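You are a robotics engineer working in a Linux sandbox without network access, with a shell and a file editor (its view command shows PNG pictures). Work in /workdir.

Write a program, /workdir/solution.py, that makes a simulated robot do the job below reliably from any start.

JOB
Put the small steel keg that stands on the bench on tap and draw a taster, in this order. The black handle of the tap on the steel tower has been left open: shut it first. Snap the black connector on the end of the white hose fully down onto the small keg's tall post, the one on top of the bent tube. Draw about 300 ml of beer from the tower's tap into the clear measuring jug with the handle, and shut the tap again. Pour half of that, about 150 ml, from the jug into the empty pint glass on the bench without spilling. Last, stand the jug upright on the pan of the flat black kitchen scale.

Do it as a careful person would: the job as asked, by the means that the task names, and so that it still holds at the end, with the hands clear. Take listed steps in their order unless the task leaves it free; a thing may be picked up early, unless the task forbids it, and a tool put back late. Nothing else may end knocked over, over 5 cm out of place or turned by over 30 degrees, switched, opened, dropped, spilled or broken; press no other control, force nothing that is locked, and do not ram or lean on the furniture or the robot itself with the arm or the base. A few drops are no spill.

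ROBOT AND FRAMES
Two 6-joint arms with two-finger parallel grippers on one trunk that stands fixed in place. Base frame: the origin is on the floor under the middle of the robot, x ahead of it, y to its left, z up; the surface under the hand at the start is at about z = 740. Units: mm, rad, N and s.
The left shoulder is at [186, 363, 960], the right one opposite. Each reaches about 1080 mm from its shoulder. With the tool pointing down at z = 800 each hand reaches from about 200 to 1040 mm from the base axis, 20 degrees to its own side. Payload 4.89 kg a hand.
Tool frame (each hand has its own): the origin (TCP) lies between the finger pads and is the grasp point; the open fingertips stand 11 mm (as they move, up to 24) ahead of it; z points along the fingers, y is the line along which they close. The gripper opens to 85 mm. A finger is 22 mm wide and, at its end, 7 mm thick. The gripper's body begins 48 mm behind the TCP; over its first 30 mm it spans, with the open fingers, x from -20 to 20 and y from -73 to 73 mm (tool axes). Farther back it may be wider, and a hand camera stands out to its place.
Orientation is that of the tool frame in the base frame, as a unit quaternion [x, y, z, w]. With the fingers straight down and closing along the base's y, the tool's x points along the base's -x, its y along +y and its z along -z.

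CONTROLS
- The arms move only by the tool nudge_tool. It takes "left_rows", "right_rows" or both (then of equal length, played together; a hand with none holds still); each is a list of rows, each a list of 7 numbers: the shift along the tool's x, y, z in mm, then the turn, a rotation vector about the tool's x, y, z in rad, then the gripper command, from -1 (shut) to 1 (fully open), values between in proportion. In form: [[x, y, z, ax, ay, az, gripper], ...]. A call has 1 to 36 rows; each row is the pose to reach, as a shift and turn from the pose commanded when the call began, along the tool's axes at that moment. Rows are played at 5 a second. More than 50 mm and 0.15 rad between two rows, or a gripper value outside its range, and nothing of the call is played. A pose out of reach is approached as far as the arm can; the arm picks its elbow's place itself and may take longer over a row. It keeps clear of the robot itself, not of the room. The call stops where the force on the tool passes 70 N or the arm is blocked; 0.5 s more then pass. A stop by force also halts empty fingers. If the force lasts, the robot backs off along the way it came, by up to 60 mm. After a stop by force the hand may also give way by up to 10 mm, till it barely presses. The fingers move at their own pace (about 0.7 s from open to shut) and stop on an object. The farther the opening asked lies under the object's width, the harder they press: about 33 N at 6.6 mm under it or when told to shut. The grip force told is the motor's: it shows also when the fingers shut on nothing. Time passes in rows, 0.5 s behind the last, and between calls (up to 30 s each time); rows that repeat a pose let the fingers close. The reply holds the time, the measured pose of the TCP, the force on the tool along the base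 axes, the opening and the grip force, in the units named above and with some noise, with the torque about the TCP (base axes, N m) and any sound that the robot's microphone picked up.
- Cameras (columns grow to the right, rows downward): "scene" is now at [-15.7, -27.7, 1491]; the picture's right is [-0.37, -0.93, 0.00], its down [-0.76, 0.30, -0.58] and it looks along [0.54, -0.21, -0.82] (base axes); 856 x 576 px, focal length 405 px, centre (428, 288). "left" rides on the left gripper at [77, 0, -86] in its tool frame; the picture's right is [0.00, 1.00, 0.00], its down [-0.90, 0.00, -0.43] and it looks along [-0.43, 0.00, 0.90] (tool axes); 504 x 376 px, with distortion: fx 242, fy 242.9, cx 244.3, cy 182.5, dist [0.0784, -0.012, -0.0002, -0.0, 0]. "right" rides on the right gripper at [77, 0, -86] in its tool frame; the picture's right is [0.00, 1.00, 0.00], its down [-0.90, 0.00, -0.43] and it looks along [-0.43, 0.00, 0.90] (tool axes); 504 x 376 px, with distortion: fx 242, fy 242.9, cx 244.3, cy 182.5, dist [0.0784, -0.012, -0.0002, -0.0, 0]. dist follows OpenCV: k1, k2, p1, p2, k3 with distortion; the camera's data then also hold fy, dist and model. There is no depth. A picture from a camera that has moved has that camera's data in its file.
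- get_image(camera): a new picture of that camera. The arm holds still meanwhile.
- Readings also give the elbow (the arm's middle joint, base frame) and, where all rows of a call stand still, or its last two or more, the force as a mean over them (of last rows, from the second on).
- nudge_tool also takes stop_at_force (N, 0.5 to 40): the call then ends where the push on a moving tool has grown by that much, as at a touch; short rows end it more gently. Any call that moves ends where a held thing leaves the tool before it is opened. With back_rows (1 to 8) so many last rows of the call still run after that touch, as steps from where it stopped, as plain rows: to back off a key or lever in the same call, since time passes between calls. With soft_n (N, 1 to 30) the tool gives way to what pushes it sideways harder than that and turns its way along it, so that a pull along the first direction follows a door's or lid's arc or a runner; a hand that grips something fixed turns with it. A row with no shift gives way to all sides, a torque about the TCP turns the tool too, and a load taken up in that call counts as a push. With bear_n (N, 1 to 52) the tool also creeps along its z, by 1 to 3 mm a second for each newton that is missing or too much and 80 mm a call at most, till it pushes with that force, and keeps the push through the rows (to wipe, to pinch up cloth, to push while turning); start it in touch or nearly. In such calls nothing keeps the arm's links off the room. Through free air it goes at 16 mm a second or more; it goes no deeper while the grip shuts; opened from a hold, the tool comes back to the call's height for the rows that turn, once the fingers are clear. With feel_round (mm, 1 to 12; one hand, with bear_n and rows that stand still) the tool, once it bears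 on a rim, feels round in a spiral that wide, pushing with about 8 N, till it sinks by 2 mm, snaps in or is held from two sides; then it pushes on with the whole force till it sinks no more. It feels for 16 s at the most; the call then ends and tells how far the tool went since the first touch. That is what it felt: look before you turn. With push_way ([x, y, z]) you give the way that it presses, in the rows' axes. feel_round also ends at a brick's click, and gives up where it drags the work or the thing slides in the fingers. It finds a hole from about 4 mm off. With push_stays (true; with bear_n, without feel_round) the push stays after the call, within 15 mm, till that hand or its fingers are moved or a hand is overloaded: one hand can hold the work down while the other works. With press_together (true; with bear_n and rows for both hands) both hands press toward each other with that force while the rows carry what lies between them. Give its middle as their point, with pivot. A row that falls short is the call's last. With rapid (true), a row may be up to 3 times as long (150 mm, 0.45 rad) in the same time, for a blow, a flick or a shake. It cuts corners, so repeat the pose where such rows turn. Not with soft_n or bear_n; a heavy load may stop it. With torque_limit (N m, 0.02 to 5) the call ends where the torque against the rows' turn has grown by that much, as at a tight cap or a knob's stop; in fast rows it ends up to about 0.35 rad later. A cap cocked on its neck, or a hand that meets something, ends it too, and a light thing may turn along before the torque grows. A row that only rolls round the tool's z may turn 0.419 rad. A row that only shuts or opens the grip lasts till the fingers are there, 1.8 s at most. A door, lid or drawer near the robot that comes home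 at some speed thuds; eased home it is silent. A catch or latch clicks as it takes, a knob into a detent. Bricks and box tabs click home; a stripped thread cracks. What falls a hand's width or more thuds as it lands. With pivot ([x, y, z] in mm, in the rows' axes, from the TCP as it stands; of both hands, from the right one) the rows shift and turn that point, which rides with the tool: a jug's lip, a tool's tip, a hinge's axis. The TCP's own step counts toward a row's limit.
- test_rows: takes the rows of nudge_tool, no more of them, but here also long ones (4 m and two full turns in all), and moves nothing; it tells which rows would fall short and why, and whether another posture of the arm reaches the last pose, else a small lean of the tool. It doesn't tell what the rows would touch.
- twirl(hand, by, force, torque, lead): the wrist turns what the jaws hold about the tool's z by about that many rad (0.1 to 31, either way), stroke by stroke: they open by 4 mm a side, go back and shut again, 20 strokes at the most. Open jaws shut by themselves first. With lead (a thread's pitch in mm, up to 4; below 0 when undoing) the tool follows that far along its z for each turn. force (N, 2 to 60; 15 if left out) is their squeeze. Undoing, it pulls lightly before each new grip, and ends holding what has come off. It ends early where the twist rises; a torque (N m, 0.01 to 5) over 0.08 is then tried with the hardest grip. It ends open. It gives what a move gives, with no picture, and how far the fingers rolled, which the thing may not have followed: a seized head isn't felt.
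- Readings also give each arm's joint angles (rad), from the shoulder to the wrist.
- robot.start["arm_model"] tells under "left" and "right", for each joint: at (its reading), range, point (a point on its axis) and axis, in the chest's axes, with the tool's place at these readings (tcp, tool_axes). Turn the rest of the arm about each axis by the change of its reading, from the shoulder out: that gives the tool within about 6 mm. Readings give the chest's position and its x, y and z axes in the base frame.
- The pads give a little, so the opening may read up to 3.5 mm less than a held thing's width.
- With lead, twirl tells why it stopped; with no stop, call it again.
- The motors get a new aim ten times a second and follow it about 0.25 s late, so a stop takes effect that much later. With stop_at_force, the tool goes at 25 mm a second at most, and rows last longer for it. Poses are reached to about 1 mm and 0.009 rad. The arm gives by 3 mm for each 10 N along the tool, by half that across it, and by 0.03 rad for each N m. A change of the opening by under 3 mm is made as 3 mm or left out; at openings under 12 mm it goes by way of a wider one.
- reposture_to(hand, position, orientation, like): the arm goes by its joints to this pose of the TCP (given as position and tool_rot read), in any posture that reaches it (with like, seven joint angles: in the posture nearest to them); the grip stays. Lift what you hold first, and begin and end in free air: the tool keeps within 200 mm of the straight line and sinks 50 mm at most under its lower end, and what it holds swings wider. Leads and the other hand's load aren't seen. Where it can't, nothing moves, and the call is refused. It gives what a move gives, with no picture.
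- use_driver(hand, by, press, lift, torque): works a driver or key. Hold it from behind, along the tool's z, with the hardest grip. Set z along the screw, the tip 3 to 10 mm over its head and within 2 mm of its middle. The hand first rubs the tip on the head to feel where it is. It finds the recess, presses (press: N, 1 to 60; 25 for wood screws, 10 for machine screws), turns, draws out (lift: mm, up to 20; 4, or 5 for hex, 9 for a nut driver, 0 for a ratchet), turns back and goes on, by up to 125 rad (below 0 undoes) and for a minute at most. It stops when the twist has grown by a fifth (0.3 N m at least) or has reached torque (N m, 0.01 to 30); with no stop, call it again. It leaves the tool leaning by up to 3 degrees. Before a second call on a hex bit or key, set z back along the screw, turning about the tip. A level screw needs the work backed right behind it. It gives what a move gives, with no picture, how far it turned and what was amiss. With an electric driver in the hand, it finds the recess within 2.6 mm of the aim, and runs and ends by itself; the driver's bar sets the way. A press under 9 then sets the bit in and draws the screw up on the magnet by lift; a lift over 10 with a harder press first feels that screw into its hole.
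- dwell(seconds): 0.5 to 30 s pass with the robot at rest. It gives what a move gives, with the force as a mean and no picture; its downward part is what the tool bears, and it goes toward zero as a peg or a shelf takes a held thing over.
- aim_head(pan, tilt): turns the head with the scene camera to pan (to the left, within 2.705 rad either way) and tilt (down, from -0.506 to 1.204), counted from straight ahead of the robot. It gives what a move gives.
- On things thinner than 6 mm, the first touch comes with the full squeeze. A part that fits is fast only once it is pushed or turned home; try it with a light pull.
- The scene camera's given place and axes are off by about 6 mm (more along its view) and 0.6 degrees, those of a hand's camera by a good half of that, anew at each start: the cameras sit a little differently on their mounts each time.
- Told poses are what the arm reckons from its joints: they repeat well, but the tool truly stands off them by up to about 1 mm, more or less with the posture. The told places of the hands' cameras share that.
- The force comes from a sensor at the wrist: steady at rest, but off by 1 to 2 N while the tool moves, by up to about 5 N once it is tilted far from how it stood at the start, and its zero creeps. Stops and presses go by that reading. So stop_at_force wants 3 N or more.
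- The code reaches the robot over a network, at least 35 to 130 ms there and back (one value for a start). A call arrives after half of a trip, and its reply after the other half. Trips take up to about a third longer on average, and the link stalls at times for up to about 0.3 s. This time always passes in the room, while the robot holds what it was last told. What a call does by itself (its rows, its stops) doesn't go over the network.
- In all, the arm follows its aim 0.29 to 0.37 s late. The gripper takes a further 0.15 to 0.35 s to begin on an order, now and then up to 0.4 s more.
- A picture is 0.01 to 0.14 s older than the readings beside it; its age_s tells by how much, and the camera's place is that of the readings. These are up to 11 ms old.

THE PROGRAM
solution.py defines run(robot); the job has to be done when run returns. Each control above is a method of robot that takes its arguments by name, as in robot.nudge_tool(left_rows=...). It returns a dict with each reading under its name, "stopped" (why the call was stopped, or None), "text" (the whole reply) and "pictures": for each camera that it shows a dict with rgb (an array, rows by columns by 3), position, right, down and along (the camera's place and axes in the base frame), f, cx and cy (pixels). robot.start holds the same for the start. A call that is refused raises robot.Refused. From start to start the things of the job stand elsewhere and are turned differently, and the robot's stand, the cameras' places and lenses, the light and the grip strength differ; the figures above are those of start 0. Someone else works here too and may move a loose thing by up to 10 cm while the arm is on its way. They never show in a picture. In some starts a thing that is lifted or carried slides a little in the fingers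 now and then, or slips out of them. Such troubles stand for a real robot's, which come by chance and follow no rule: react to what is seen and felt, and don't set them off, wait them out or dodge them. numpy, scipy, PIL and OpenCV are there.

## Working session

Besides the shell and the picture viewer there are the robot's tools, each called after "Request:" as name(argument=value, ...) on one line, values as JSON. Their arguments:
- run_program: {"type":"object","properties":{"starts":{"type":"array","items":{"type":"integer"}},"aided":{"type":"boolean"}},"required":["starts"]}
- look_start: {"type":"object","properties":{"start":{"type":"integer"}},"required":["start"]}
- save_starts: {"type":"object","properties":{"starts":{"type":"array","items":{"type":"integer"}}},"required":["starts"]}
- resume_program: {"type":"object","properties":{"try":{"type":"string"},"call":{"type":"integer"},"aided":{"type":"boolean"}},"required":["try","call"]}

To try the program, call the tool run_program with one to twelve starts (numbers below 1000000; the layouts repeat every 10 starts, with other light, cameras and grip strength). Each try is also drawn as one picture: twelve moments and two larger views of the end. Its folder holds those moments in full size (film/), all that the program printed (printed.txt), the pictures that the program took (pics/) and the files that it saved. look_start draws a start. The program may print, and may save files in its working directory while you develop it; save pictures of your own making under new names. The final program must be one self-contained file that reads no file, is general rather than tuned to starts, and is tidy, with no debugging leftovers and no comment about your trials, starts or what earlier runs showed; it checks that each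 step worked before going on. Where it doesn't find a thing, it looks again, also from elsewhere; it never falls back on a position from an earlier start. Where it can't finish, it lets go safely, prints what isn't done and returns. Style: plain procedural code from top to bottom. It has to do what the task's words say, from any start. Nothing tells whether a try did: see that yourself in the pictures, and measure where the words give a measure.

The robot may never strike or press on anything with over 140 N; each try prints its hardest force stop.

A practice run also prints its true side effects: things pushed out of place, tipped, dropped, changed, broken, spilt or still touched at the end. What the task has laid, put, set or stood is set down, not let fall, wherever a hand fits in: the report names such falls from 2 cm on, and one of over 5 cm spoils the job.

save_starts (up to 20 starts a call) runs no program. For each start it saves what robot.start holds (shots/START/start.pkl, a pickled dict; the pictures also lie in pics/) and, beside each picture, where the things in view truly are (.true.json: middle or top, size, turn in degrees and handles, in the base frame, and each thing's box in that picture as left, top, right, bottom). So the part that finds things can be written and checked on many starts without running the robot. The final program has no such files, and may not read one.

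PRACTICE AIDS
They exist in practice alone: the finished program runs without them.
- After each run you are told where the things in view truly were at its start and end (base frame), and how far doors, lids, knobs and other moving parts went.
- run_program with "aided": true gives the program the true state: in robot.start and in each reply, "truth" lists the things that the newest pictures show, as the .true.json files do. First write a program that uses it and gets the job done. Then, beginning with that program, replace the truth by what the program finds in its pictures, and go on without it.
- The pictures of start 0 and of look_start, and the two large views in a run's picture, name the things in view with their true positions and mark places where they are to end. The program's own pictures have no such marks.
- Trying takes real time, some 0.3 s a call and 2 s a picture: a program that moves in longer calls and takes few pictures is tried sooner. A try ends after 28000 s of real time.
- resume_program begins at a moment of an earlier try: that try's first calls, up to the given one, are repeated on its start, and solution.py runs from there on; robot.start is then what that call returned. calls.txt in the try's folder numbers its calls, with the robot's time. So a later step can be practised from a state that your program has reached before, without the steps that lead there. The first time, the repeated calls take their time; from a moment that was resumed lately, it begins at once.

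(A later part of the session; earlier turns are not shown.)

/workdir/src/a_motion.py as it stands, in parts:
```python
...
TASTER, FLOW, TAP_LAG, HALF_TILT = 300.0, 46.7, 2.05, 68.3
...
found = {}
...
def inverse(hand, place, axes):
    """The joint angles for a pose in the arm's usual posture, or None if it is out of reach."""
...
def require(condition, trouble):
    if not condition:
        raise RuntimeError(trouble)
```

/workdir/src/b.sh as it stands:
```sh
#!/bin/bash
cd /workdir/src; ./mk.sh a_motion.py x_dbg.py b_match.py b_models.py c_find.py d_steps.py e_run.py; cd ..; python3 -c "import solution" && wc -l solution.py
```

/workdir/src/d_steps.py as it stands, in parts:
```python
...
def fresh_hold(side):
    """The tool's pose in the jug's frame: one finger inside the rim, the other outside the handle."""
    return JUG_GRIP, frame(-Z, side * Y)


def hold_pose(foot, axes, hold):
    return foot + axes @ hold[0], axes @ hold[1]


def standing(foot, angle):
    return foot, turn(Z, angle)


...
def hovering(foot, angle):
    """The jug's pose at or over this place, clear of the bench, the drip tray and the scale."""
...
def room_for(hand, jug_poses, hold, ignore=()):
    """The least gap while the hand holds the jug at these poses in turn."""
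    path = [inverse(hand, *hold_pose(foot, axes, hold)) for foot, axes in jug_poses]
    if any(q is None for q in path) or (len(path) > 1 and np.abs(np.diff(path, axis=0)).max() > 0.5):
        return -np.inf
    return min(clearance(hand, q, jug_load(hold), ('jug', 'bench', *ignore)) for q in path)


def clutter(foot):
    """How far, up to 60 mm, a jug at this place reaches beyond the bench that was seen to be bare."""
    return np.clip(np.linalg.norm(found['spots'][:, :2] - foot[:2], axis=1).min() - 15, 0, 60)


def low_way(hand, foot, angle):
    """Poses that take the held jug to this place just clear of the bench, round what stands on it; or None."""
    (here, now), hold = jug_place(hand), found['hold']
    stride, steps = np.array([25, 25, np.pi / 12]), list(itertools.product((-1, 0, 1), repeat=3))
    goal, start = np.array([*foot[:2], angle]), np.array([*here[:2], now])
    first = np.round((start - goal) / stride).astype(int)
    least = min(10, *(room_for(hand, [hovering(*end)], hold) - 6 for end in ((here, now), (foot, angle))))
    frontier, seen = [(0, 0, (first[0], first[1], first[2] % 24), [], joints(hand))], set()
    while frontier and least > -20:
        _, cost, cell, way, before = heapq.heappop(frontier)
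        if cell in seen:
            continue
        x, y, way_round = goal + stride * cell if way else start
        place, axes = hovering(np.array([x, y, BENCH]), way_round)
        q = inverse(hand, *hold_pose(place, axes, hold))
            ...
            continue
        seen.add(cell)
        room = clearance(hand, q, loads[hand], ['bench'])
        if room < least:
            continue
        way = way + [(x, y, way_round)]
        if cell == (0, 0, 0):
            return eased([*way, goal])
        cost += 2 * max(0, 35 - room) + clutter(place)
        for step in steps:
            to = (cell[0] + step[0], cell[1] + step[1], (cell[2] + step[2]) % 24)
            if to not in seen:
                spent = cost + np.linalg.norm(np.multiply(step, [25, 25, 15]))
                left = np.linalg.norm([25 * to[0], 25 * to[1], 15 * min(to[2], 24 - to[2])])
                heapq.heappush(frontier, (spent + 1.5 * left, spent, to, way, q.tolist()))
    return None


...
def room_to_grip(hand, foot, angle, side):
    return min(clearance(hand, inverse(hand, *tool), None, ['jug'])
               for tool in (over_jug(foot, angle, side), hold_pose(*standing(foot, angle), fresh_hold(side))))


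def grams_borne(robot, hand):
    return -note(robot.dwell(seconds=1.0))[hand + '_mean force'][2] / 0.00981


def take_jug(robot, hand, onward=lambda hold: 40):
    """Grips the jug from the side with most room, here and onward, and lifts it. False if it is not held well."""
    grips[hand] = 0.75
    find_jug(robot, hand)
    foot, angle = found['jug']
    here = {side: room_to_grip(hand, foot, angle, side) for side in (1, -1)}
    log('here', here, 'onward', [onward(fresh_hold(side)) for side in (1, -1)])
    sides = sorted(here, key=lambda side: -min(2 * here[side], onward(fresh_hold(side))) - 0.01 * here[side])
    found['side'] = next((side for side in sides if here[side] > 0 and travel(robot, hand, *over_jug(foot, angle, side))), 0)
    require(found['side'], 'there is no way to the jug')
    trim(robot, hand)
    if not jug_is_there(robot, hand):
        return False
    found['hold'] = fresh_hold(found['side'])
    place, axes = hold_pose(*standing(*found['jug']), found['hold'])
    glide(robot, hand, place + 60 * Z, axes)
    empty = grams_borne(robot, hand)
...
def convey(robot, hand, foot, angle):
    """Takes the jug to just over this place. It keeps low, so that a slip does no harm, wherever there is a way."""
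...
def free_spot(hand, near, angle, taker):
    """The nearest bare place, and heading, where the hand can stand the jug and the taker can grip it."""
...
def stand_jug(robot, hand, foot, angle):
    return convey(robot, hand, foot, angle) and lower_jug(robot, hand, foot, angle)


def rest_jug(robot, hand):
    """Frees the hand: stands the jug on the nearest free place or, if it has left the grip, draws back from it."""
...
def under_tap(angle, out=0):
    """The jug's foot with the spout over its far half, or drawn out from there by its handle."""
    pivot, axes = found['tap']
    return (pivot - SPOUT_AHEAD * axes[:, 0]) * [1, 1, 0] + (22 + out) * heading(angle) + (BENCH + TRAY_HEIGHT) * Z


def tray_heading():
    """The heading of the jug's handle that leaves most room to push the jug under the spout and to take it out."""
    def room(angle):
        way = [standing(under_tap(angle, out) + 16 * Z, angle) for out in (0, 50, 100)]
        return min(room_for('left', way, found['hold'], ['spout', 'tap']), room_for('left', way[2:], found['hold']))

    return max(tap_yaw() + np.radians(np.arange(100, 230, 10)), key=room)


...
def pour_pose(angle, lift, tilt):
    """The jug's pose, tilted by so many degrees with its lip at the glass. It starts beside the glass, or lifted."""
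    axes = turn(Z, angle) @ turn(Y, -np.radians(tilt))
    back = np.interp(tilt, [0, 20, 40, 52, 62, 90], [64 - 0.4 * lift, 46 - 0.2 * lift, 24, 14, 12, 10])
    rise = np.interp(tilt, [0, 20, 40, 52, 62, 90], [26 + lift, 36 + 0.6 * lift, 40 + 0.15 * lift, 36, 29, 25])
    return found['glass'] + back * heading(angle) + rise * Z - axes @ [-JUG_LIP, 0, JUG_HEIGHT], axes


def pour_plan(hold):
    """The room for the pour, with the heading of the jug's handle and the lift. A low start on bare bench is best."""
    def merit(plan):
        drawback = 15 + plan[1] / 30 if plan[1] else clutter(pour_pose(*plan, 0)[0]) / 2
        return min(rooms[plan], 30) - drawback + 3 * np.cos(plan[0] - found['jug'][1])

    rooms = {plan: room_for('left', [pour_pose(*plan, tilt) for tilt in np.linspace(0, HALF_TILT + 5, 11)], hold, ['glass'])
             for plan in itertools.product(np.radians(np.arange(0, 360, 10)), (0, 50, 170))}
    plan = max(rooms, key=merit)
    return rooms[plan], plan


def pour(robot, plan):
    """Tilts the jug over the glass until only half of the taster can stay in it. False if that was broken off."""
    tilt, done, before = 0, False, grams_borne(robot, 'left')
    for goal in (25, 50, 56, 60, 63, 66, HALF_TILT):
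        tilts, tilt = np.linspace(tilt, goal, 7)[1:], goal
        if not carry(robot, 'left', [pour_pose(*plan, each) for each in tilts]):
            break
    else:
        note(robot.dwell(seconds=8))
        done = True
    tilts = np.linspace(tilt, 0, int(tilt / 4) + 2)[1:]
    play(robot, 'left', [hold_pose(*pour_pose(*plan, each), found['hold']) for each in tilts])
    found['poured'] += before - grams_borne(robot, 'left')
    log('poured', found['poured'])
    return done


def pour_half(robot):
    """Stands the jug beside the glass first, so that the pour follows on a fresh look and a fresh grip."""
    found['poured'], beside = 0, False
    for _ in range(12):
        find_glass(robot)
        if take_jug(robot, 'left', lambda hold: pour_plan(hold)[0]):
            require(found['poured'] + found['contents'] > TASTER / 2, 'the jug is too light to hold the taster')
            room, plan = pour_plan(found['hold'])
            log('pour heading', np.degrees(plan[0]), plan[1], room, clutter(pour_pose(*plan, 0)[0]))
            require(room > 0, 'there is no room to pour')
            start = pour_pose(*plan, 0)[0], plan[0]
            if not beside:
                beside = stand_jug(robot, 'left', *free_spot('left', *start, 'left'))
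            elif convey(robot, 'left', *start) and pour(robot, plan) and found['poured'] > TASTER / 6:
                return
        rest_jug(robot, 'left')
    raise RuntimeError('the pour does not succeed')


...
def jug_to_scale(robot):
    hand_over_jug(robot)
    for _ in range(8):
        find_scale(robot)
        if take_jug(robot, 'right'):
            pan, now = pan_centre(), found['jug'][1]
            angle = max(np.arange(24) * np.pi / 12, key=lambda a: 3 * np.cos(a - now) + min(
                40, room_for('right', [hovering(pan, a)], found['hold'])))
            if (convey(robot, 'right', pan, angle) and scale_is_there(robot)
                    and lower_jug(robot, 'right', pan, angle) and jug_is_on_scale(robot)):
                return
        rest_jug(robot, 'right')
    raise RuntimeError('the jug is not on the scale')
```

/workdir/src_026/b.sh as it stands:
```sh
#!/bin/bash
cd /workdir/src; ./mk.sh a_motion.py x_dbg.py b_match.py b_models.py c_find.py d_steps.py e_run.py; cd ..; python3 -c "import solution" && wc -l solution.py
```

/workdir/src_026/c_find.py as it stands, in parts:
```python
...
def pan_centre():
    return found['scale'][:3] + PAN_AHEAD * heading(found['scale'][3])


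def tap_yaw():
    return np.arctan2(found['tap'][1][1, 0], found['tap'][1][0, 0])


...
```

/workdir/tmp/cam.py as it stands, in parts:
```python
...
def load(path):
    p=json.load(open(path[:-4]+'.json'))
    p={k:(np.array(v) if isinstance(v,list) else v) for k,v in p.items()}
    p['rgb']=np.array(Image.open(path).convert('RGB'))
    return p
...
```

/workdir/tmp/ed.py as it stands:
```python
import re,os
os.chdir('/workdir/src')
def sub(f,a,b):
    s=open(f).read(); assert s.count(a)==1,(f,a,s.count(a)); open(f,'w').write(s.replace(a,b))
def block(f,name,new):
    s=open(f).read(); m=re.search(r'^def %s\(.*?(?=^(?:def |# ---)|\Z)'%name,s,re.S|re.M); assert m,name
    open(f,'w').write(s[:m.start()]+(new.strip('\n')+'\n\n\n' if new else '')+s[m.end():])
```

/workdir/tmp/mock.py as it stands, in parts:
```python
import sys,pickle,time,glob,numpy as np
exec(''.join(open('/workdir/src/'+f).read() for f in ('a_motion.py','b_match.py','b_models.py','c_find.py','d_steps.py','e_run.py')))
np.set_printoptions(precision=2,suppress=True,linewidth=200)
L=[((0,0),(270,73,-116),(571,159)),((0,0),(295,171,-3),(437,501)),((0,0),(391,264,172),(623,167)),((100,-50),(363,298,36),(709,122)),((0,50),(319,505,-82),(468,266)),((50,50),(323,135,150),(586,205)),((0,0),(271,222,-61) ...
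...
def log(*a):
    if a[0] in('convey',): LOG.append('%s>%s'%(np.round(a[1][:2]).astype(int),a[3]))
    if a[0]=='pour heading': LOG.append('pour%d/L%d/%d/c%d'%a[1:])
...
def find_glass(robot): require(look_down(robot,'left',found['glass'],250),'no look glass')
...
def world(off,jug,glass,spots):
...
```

```bash
cd /workdir/tmp; cat > e3.py <<'EOF'
from ed import *
block('d_steps.py','pour_plan','''def pour_plan(hold):
    """The best way to pour with this hold, as its merit, the heading of the jug's handle and the lift at the start."""
    def merit(angle, lift):
        poses = [pour_pose(angle, lift, tilt) for tilt in np.linspace(0, HALF_TILT + 5, 11)]
        room = room_for('left', poses, hold, ['glass'])
        drawback = 12 + lift / 30 if lift else clutter(poses[0][0]) / 2
        return min(room, 22) - drawback + 3 * np.cos(angle - found['jug'][1]) if room > 0 else -np.inf

    return max((merit(angle, lift), angle, lift) for angle in np.arange(36) * np.pi / 18 for lift in (0, 50, 170))
''')
block('d_steps.py','pour_half','''def jug_to_glass(robot):
    """Stands the jug beside the glass, so that the pour can follow on a fresh look and a fresh grip."""
    find_glass(robot)
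    _, angle, lift = max(pour_plan(fresh_hold(side)) for side in (1, -1))
    for _ in range(8):
        if take_jug(robot, 'left'):
            require(found['contents'] > TASTER / 2, 'the jug is too light to hold the taster')
            if stand_jug(robot, 'left', *free_spot('left', pour_pose(angle, lift, 0)[0], angle, 'left')):
                return
        rest_jug(robot, 'left')
    raise RuntimeError('the jug does not get to the glass')


def pour_half(robot):
    jug_to_glass(robot)
    found['poured'] = 0
    for _ in range(6):
        find_glass(robot)
        if take_jug(robot, 'left', lambda hold: pour_plan(hold)[0]):
            merit, angle, lift = pour_plan(found['hold'])
            log('pour heading', np.degrees(angle), lift, merit, clutter(pour_pose(angle, lift, 0)[0]))
            require(merit > -np.inf, 'there is no room to pour')
            if (convey(robot, 'left', pour_pose(angle, lift, 0)[0], angle) and pour(robot, angle, lift)
                    and found['poured'] > TASTER / 6):
                return
        rest_jug(robot, 'left')
    raise RuntimeError('the pour does not succeed')
''')
s=open('d_steps.py').read()
s=s.replace("def pour(robot, plan):","def pour(robot, angle, lift):").replace("pour_pose(*plan, each)","pour_pose(angle, lift, each)")
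open('d_steps.py','w').write(s)
EOF
python3 e3.py; sed -i "s/LOG.append('%s>%s'%(np.round(a\[1\]\[:2\]).astype(int),a\[3\]))/LOG.append('%s@%d,s%d,q%.1f>%s'%(np.round(a[1][:2]).astype(int),a[2]%360,found['side'],joints('left' if 'left' in loads else 'right')[5],a[3]))/" mock.py; python3 mock.py "range(10)"
```

```text
((0, 0), (270, 73, -116), (571, 159)) [761 161]@150,s-1,q0.4>45 [434 148]@180,s1,q1.2>38 pour180/L0/25/c0 [436 159]@180,s-1,q-1.2>1 [274  28]@237,s-1,q-1.2>17 [ 358 -470]@239,s1,q-1.7>84 minroom 9 high 55/308 15s
((0, 0), (295, 171, -3), (437, 501)) [761 161]@150,s1,q-1.3>43 [358 394]@258,s1,q1.2>39 pour260/L0/24/c0 [414 368]@260,s1,q2.8>4 [278  34]@231,s1,q3.0>72 [ 358 -470]@224,s1,q-1.6>82 minroom 17 high 55/363 12s
((0, 0), (391, 264, 172), (623, 167)) [766 167]@130,s1,q1.5>35 [495 210]@149,s1,q0.8>33 pour149/L0/19/c11 [506 235]@149,s-1,q-2.0>2 [275  30]@121,s-1,q-2.1>21 [ 358 -470]@119,s1,q0.5>36 minroom 11 high 55/250 13s
((100, -50), (363, 298, 36), (709, 122)) [866 117]@130,s1,q-1.1>43 [689 282]@100,s1,q0.8>17 pour100/L0/9/c12 [686 255]@100,s1,q0.1>2 [349  42]@100,s1,q0.1>26 [ 458 -520]@105,s1,q0.7>39 minroom 8 high 55/250 13s
((0, 50), (319, 505, -82), (468, 266)) [761 211]@150,s1,q2.7>45 [357 339]@178,s1,q1.1>40 pour180/L0/24/c0 [333 266]@180,s1,q1.3>5 [277  39]@237,s1,q1.7>58 [ 358 -420]@239,s-1,q1.4>34 minroom 17 high 55/305 13s
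((50, 50), (323, 135, 150), (586, 205)) [811 211]@150,s1,q1.5>46 [447 200]@180,s1,q1.1>40 pour180/L0/25/c0 [451 205]@180,s-1,q-1.3>1 [327  40]@180,s-1,q-1.3>14 [ 408 -420]@180,s1,q-0.7>35 minroom 17 high 55/259 15s
((0, 0), (271, 222, -61), (619, 170)) [766 167]@130,s1,q-2.2>54 [503 211]@121,s1,q0.8>28 pour149/L0/18/c11 [502 238]@149,s-1,q-2.6>6 [263  31]@121,s-1,q-2.1>24 [ 358 -470]@119,s1,q0.5>37 minroom 7 high 55/272 14s
((50, 0), (302, 342, 78), (522, 216)) [811 161]@150,s1,q-0.7>46 [397 287]@149,s1,q1.2>34 pour149/L0/25/c0 [405 284]@149,s1,q0.9>1 [297  47]@149,s1,q0.9>17 [ 408 -470]@150,s1,q-0.1>36 minroom 17 high 55/257 14s
((50, 0), (400, 184, -90), (680, 378)) [808 154]@170,s-1,q0.4>34 [490 371]@130,s1,q1.6>30 pour130/L50/11/c60 [606 466]@130,s1,q0.3>None [330  31]@130,s1,q0.3>25 [ 408 -470]@135,s1,q0.2>37 minroom 15 high 73/265 9s
((0, 0), (301, 327, 11), (440, 464)) [761 161]@150,s1,q-1.6>42 [401 344]@278,s1,q1.2>47 pour270/L0/24/c0 [440 329]@270,s-1,q0.2>4 [281  44]@270,s-1,q0.1>22 [ 358 -470]@270,s-1,q0.7>34 minroom 17 high 55/272 10s
```

```bash
cd /workdir/tmp; cat > e4.py <<'EOF'
from ed import *
sub('d_steps.py','''def grams_borne(''','''def wrist_roll(hand, foot, angle, hold):
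    """How far the wrist is rolled from the middle of its range while it holds the jug at this place."""
    q = inverse(hand, *hold_pose(*standing(foot, angle), hold))
    return np.pi if q is None else abs(q[5])


def grams_borne(''')
sub('d_steps.py','''    log('here', here, 'onward', [onward(fresh_hold(side)) for side in (1, -1)])
    sides = sorted(here, key=lambda side: -min(2 * here[side], onward(fresh_hold(side))) - 0.01 * here[side])
''','''    log('here', here)
    sides = sorted(here, key=lambda side: 2 * wrist_roll(hand, foot, angle, fresh_hold(side))
                   - min(2 * here[side], onward(fresh_hold(side))))
''')
sub('d_steps.py','''            pan, now = pan_centre(), found['jug'][1]
            angle = max(np.arange(24) * np.pi / 12, key=lambda a: 3 * np.cos(a - now) + min(
                40, room_for('right', [hovering(pan, a)], found['hold'])))
''','''            pan, hold = pan_centre(), found['hold']
            angle = max(np.arange(24) * np.pi / 12, key=lambda a: min(40, room_for('right', [hovering(pan, a)], hold))
                        - 3 * wrist_roll('right', pan, a, hold))
''')
EOF
python3 e4.py; python3 mock.py "range(10)"
```

```text
((0, 0), (270, 73, -116), (571, 159)) [761 161]@150,s-1,q0.4>45 [434 148]@180,s1,q1.2>38 pour180/L0/25/c0 [436 159]@180,s-1,q-1.2>1 [274  28]@237,s-1,q-1.2>17 [ 358 -470]@210,s-1,q1.4>41 minroom 9 high 55/265 11s
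((0, 0), (295, 171, -3), (437, 501)) [761 161]@150,s1,q-1.3>43 [358 394]@258,s1,q1.2>39 pour260/L0/24/c0 [414 368]@260,s-1,q-0.3>4 [278  34]@260,s-1,q-0.2>26 [ 358 -470]@210,s-1,q0.9>39 minroom 17 high 55/274 8s
((0, 0), (391, 264, 172), (623, 167)) [766 167]@130,s1,q1.5>35 [495 210]@149,s1,q0.8>33 pour149/L0/19/c11 [506 235]@149,s-1,q-2.0>2 [275  30]@121,s-1,q-2.1>21 [ 358 -470]@75,s1,q0.5>36 minroom 11 high 55/250 12s
((100, -50), (363, 298, 36), (709, 122)) [866 117]@130,s1,q-1.1>43 [689 282]@100,s1,q0.8>17 pour100/L0/9/c12 [686 255]@100,s1,q0.1>2 [349  42]@100,s1,q0.1>26 [ 458 -520]@75,s1,q0.7>39 minroom 8 high 55/250 12s
((0, 50), (319, 505, -82), (468, 266)) [758 200]@180,s-1,q-0.5>45 [337 259]@208,s-1,q-1.4>46 pour210/L0/24/c0 [351 198]@210,s-1,q-0.8>5 [277  39]@238,s-1,q-0.6>13 [ 358 -420]@224,s-1,q1.4>38 minroom 18 high 55/270 12s
((50, 50), (323, 135, 150), (586, 205)) [811 211]@150,s1,q1.5>46 [447 200]@180,s1,q1.1>40 pour180/L0/25/c0 [451 205]@180,s-1,q-1.3>1 [327  40]@180,s-1,q-1.3>14 [ 408 -420]@75,s1,q-0.7>38 minroom 17 high 55/262 14s
((0, 0), (271, 222, -61), (619, 170)) [763 164]@140,s-1,q0.9>49 [503 211]@121,s1,q1.0>None pour149/L0/18/c11 [502 238]@149,s-1,q-2.6>6 [263  31]@121,s-1,q-2.1>24 [ 358 -470]@75,s1,q0.5>36 minroom -5 high 55/253 15s
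((50, 0), (302, 342, 78), (522, 216)) [811 161]@150,s1,q-0.7>46 [397 287]@149,s1,q1.2>34 pour149/L0/25/c0 [405 284]@149,s1,q0.9>1 [297  47]@149,s1,q0.9>17 [ 408 -470]@75,s1,q-0.1>42 minroom 17 high 55/263 11s
((50, 0), (400, 184, -90), (680, 378)) [808 154]@170,s-1,q0.4>34 [490 371]@130,s1,q1.6>30 pour130/L50/11/c60 [606 466]@130,s1,q0.3>None [330  31]@130,s1,q0.3>25 [ 408 -470]@75,s1,q0.2>39 minroom 15 high 73/267 8s
((0, 0), (301, 327, 11), (440, 464)) [761 161]@150,s1,q-1.6>42 [401 344]@278,s1,q1.2>47 pour270/L0/24/c0 [440 329]@270,s-1,q0.2>4 [281  44]@270,s-1,q0.1>22 [ 358 -470]@210,s-1,q0.7>41 minroom 17 high 55/279 9s
```

View /workdir/tmp/v.png

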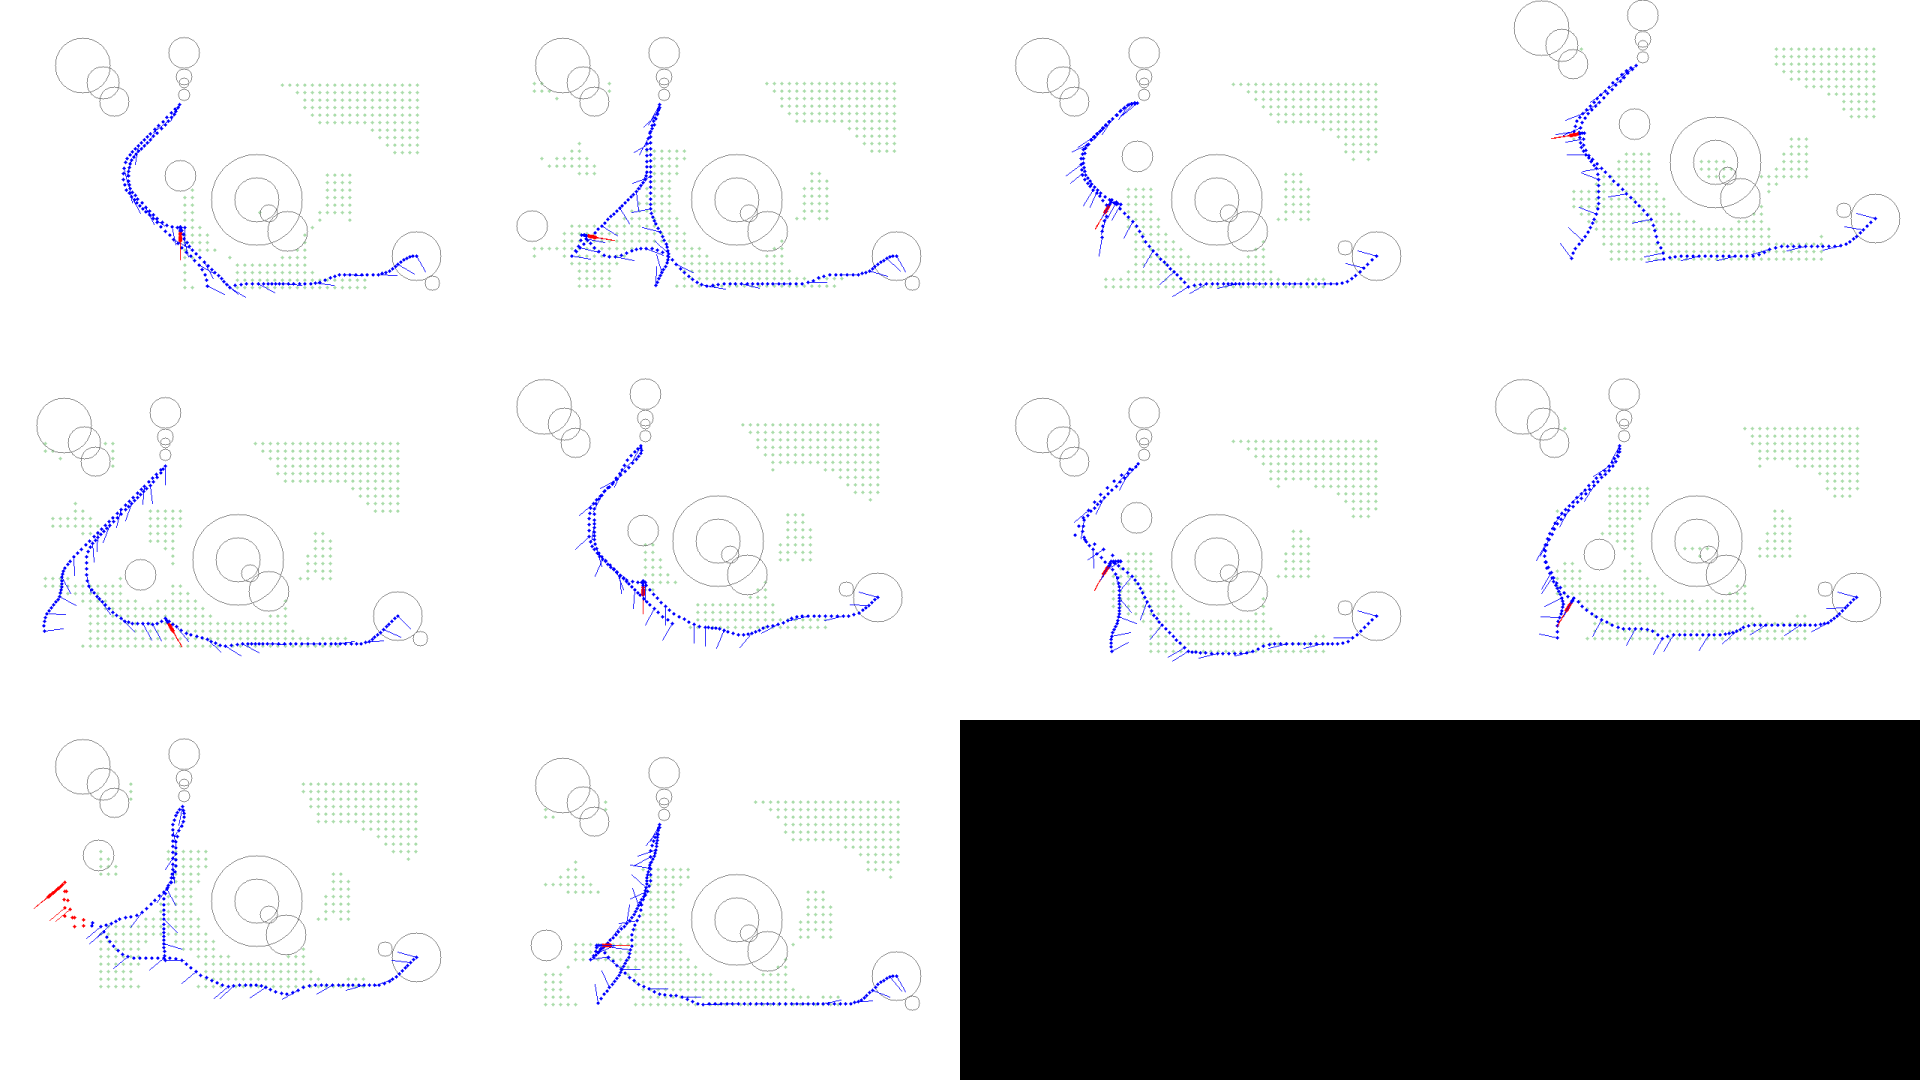

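```bash
cd /workdir/tmp; cat > t_tray.py <<'EOF'
from mock import *
S=pickle.load(open('spots.pkl','rb'))
for k in eval(sys.argv[1]):
    world(*L[k],S[k]); print('layout',k,L[k][2])
    for a in np.radians(np.arange(100,230,10)):
        out=[]
        for side in (1,-1):
            hold=fresh_hold(side)
            way = [standing(under_tap(a, out) + 16 * Z, a) for out in (0, 50, 100)]
            out.append('%+d: way %4.0f out %4.0f at %4.0f grip %4.0f'%(side,room_for('left',way,hold,['spout','tap']),room_for('left',way[2:],hold),room_for('left',way[:1],hold),room_to_grip('left',under_tap(a),a,side)))
        print('  %3.0f'%np.degrees(a),' | '.join(out))
EOF
python3 t_tray.py "[6,3,1]"
```

```text
layout 6 (619, 170)
  100 +1: way  -56 out  -51 at  -27 grip  -27 | -1: way -inf out -inf at  -27 grip  -27
  110 +1: way  -25 out  -25 at  -12 grip  -12 | -1: way  -37 out  -37 at  -12 grip  -12
  120 +1: way   -6 out   -6 at    9 grip    9 | -1: way  -10 out  -10 at    3 grip   -2
  130 +1: way   15 out   15 at   15 grip   17 | -1: way  -10 out    1 at   -3 grip   -9
  140 +1: way   -7 out   -7 at   16 grip   18 | -1: way   -7 out   -7 at    0 grip   -5
  150 +1: way  -30 out  -30 at    2 grip   -2 | -1: way  -30 out  -30 at    2 grip   -2
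  160 +1: way  -45 out  -45 at  -13 grip  -25 | -1: way  -45 out  -45 at  -13 grip  -25
  170 +1: way  -55 out  -55 at  -25 grip  -25 | -1: way  -55 out  -55 at  -25 grip  -25
  180 +1: way  -45 out  -45 at  -21 grip  -25 | -1: way  -45 out  -45 at  -21 grip  -25
  190 +1: way  -41 out  -41 at   -7 grip  -15 | -1: way  -41 out  -41 at   -7 grip  -15
  200 +1: way  -37 out  -37 at   11 grip    8 | -1: way  -37 out  -37 at   11 grip    8
  210 +1: way  -60 out  -60 at   17 grip   13 | -1: way  -60 out  -60 at   17 grip   13
  220 +1: way  -61 out  -61 at   16 grip   13 | -1: way  -61 out  -61 at   16 grip   13
layout 3 (709, 122)
  100 +1: way  -56 out  -51 at  -27 grip  -27 | -1: way  -66 out  -66 at  -27 grip  -27
  110 +1: way  -25 out  -25 at  -12 grip  -12 | -1: way  -37 out  -37 at  -12 grip  -12
  120 +1: way   -6 out   -6 at    9 grip    9 | -1: way  -10 out  -10 at    3 grip   -2
  130 +1: way   17 out   17 at   15 grip   17 | -1: way  -10 out    1 at   -3 grip   -9
  140 +1: way   -3 out   -3 at   16 grip   18 | -1: way   -3 out   -3 at    0 grip   -5
  150 +1: way  -24 out  -24 at    7 grip    4 | -1: way  -24 out  -24 at    7 grip    4
  160 +1: way  -35 out  -35 at   -8 grip  -18 | -1: way  -35 out  -35 at   -8 grip  -18
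  170 +1: way  -50 out  -48 at  -15 grip  -25 | -1: way  -50 out  -48 at  -15 grip  -25
  180 +1: way  -39 out  -39 at  -12 grip  -25 | -1: way  -39 out  -39 at  -12 grip  -25
  190 +1: way  -32 out  -32 at   -3 grip   -8 | -1: way  -32 out  -32 at   -3 grip   -8
  200 +1: way  -37 out  -37 at   17 grip   15 | -1: way  -37 out  -37 at   17 grip   15
  210 +1: way  -60 out  -60 at   17 grip   13 | -1: way  -60 out  -60 at   17 grip   13
  220 +1: way  -61 out  -61 at   16 grip   13 | -1: way  -61 out  -61 at   16 grip   13
layout 1 (437, 501)
  100 +1: way  -56 out  -51 at  -27 grip  -27 | -1: way -inf out -inf at  -27 grip  -27
  110 +1: way  -25 out  -25 at  -12 grip  -12 | -1: way  -37 out  -37 at  -12 grip  -12
  120 +1: way   -6 out   -6 at    9 grip    9 | -1: way  -10 out  -10 at    3 grip   -2
  130 +1: way   17 out   17 at   15 grip   17 | -1: way  -10 out    1 at   -3 grip   -9
  140 +1: way   41 out   41 at   16 grip   18 | -1: way   -0 out   29 at    0 grip   -5
  150 +1: way   60 out   51 at   17 grip   18 | -1: way   13 out   51 at   13 grip    9
  160 +1: way   49 out   49 at   18 grip   19 | -1: way   31 out   51 at   18 grip   19
  170 +1: way   15 out   15 at   18 grip   19 | -1: way   52 out   51 at   18 grip   19
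  180 +1: way  -13 out  -13 at   18 grip   19 | -1: way   36 out   36 at   18 grip   19
  190 +1: way  -28 out  -28 at   18 grip   19 | -1: way   -3 out   -3 at   18 grip   19
  200 +1: way  -37 out  -37 at   18 grip   19 | -1: way  -37 out  -37 at   18 grip   19
  210 +1: way  -60 out  -60 at   17 grip   13 | -1: way  -60 out  -60 at   17 grip   13
  220 +1: way  -61 out  -61 at   16 grip   13 | -1: way  -61 out  -61 at   16 grip   13
```

```bash
cd /workdir/tmp; cat > e5.py <<'EOF'
from ed import *
block('d_steps.py','tray_heading','''def tray_plan(hold):
    """The most room that this hold leaves to push the jug under the spout, and the handle's heading that gives it."""
    def room(angle):
        way = [standing(under_tap(angle, out) + 16 * Z, angle) for out in (0, 50, 100)]
        return min(room_for('left', way, hold, ['spout', 'tap']), room_for('left', way[2:], hold))

    return max((room(angle), angle) for angle in tap_yaw() + np.radians(np.arange(100, 230, 10)))
''')
sub('d_steps.py','''        if take_jug(robot, 'left'):
            angle = tray_heading()
''','''        if take_jug(robot, 'left', lambda hold: min(40, tray_plan(hold)[0])):
            _, angle = tray_plan(found['hold'])
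''')
sub('d_steps.py','''    least = min(10, *(room_for''','''    least = min(2, *(room_for''')
sub('d_steps.py','''        cost += 2 * max(0, 35 - room) + clutter(place)
''','''        cost += np.interp(room, [-20, 10, 35], [950, 50, 0]) + clutter(place)
''')
EOF
python3 e5.py; python3 mock.py "range(10)"; ../src/b.sh
```

```text
((0, 0), (270, 73, -116), (571, 159)) [763 164]@140,s1,q-2.8>65 [434 148]@180,s1,q1.0>38 pour180/L0/25/c0 [436 159]@180,s-1,q-1.2>1 [274  28]@237,s-1,q-1.2>17 [ 358 -470]@210,s-1,q1.4>41 minroom 16 high 55/285 14s
((0, 0), (295, 171, -3), (437, 501)) [761 161]@150,s1,q-1.3>43 [358 394]@258,s1,q1.2>39 pour260/L0/24/c0 [414 368]@260,s-1,q-0.3>4 [278  34]@260,s-1,q-0.2>26 [ 358 -470]@210,s-1,q0.9>39 minroom 17 high 55/274 8s
((0, 0), (391, 264, 172), (623, 167)) [766 167]@130,s1,q1.5>35 [495 210]@149,s1,q0.8>33 pour149/L0/19/c11 [506 235]@149,s-1,q-2.0>2 [275  30]@121,s-1,q-2.1>21 [ 358 -470]@75,s1,q0.5>36 minroom 11 high 55/250 13s
((100, -50), (363, 298, 36), (709, 122)) [866 117]@130,s1,q-1.1>48 [689 282]@100,s1,q0.8>17 pour100/L0/9/c12 [686 255]@100,s1,q0.1>2 [349  42]@100,s1,q0.1>26 [ 458 -520]@75,s1,q0.7>39 minroom 12 high 55/255 12s
((0, 50), (319, 505, -82), (468, 266)) [761 211]@150,s1,q2.7>45 [357 339]@178,s1,q1.1>40 pour180/L0/24/c0 [333 266]@180,s1,q1.3>5 [277  39]@237,s1,q1.7>58 [ 358 -420]@224,s-1,q1.4>38 minroom 17 high 55/309 12s
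((50, 50), (323, 135, 150), (586, 205)) [811 211]@150,s1,q1.5>46 [447 200]@180,s1,q1.1>40 pour180/L0/25/c0 [451 205]@180,s-1,q-1.3>1 [327  40]@180,s-1,q-1.3>14 [ 408 -420]@75,s1,q-0.7>38 minroom 17 high 55/262 15s
((0, 0), (271, 222, -61), (619, 170)) [766 167]@130,s1,q-2.2>54 [503 211]@121,s1,q0.8>28 pour149/L0/18/c11 [502 238]@149,s-1,q-2.6>6 [263  31]@121,s-1,q-2.1>24 [ 358 -470]@75,s1,q0.5>36 minroom 7 high 55/271 13s
((50, 0), (302, 342, 78), (522, 216)) [811 161]@150,s1,q-0.7>46 [397 287]@149,s1,q1.2>34 pour149/L0/25/c0 [405 284]@149,s1,q0.9>1 [297  47]@149,s1,q0.9>17 [ 408 -470]@75,s1,q-0.1>42 minroom 17 high 55/263 12s
((50, 0), (400, 184, -90), (680, 378)) [808 154]@170,s-1,q0.4>34 [490 371]@130,s1,q1.6>30 pour130/L50/11/c60 [606 466]@130,s1,q0.3>None [330  31]@130,s1,q0.3>25 [ 408 -470]@75,s1,q0.2>39 minroom 15 high 73/267 8s
((0, 0), (301, 327, 11), (440, 464)) [761 161]@150,s1,q-1.6>42 [401 344]@278,s1,q1.2>47 pour270/L0/24/c0 [440 329]@270,s-1,q0.2>4 [281  44]@270,s-1,q0.1>22 [ 358 -470]@210,s-1,q0.7>41 minroom 17 high 55/279 9s
1610 solution.py
```

```bash
cd /workdir/tmp; python3 - <<'EOF'
from ed import *
sub('d_steps.py','lambda hold: min(40, tray_plan(hold)[0])','lambda hold: min(25, tray_plan(hold)[0])')
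EOF
../src/b.sh
```

```text
1610 solution.py
```

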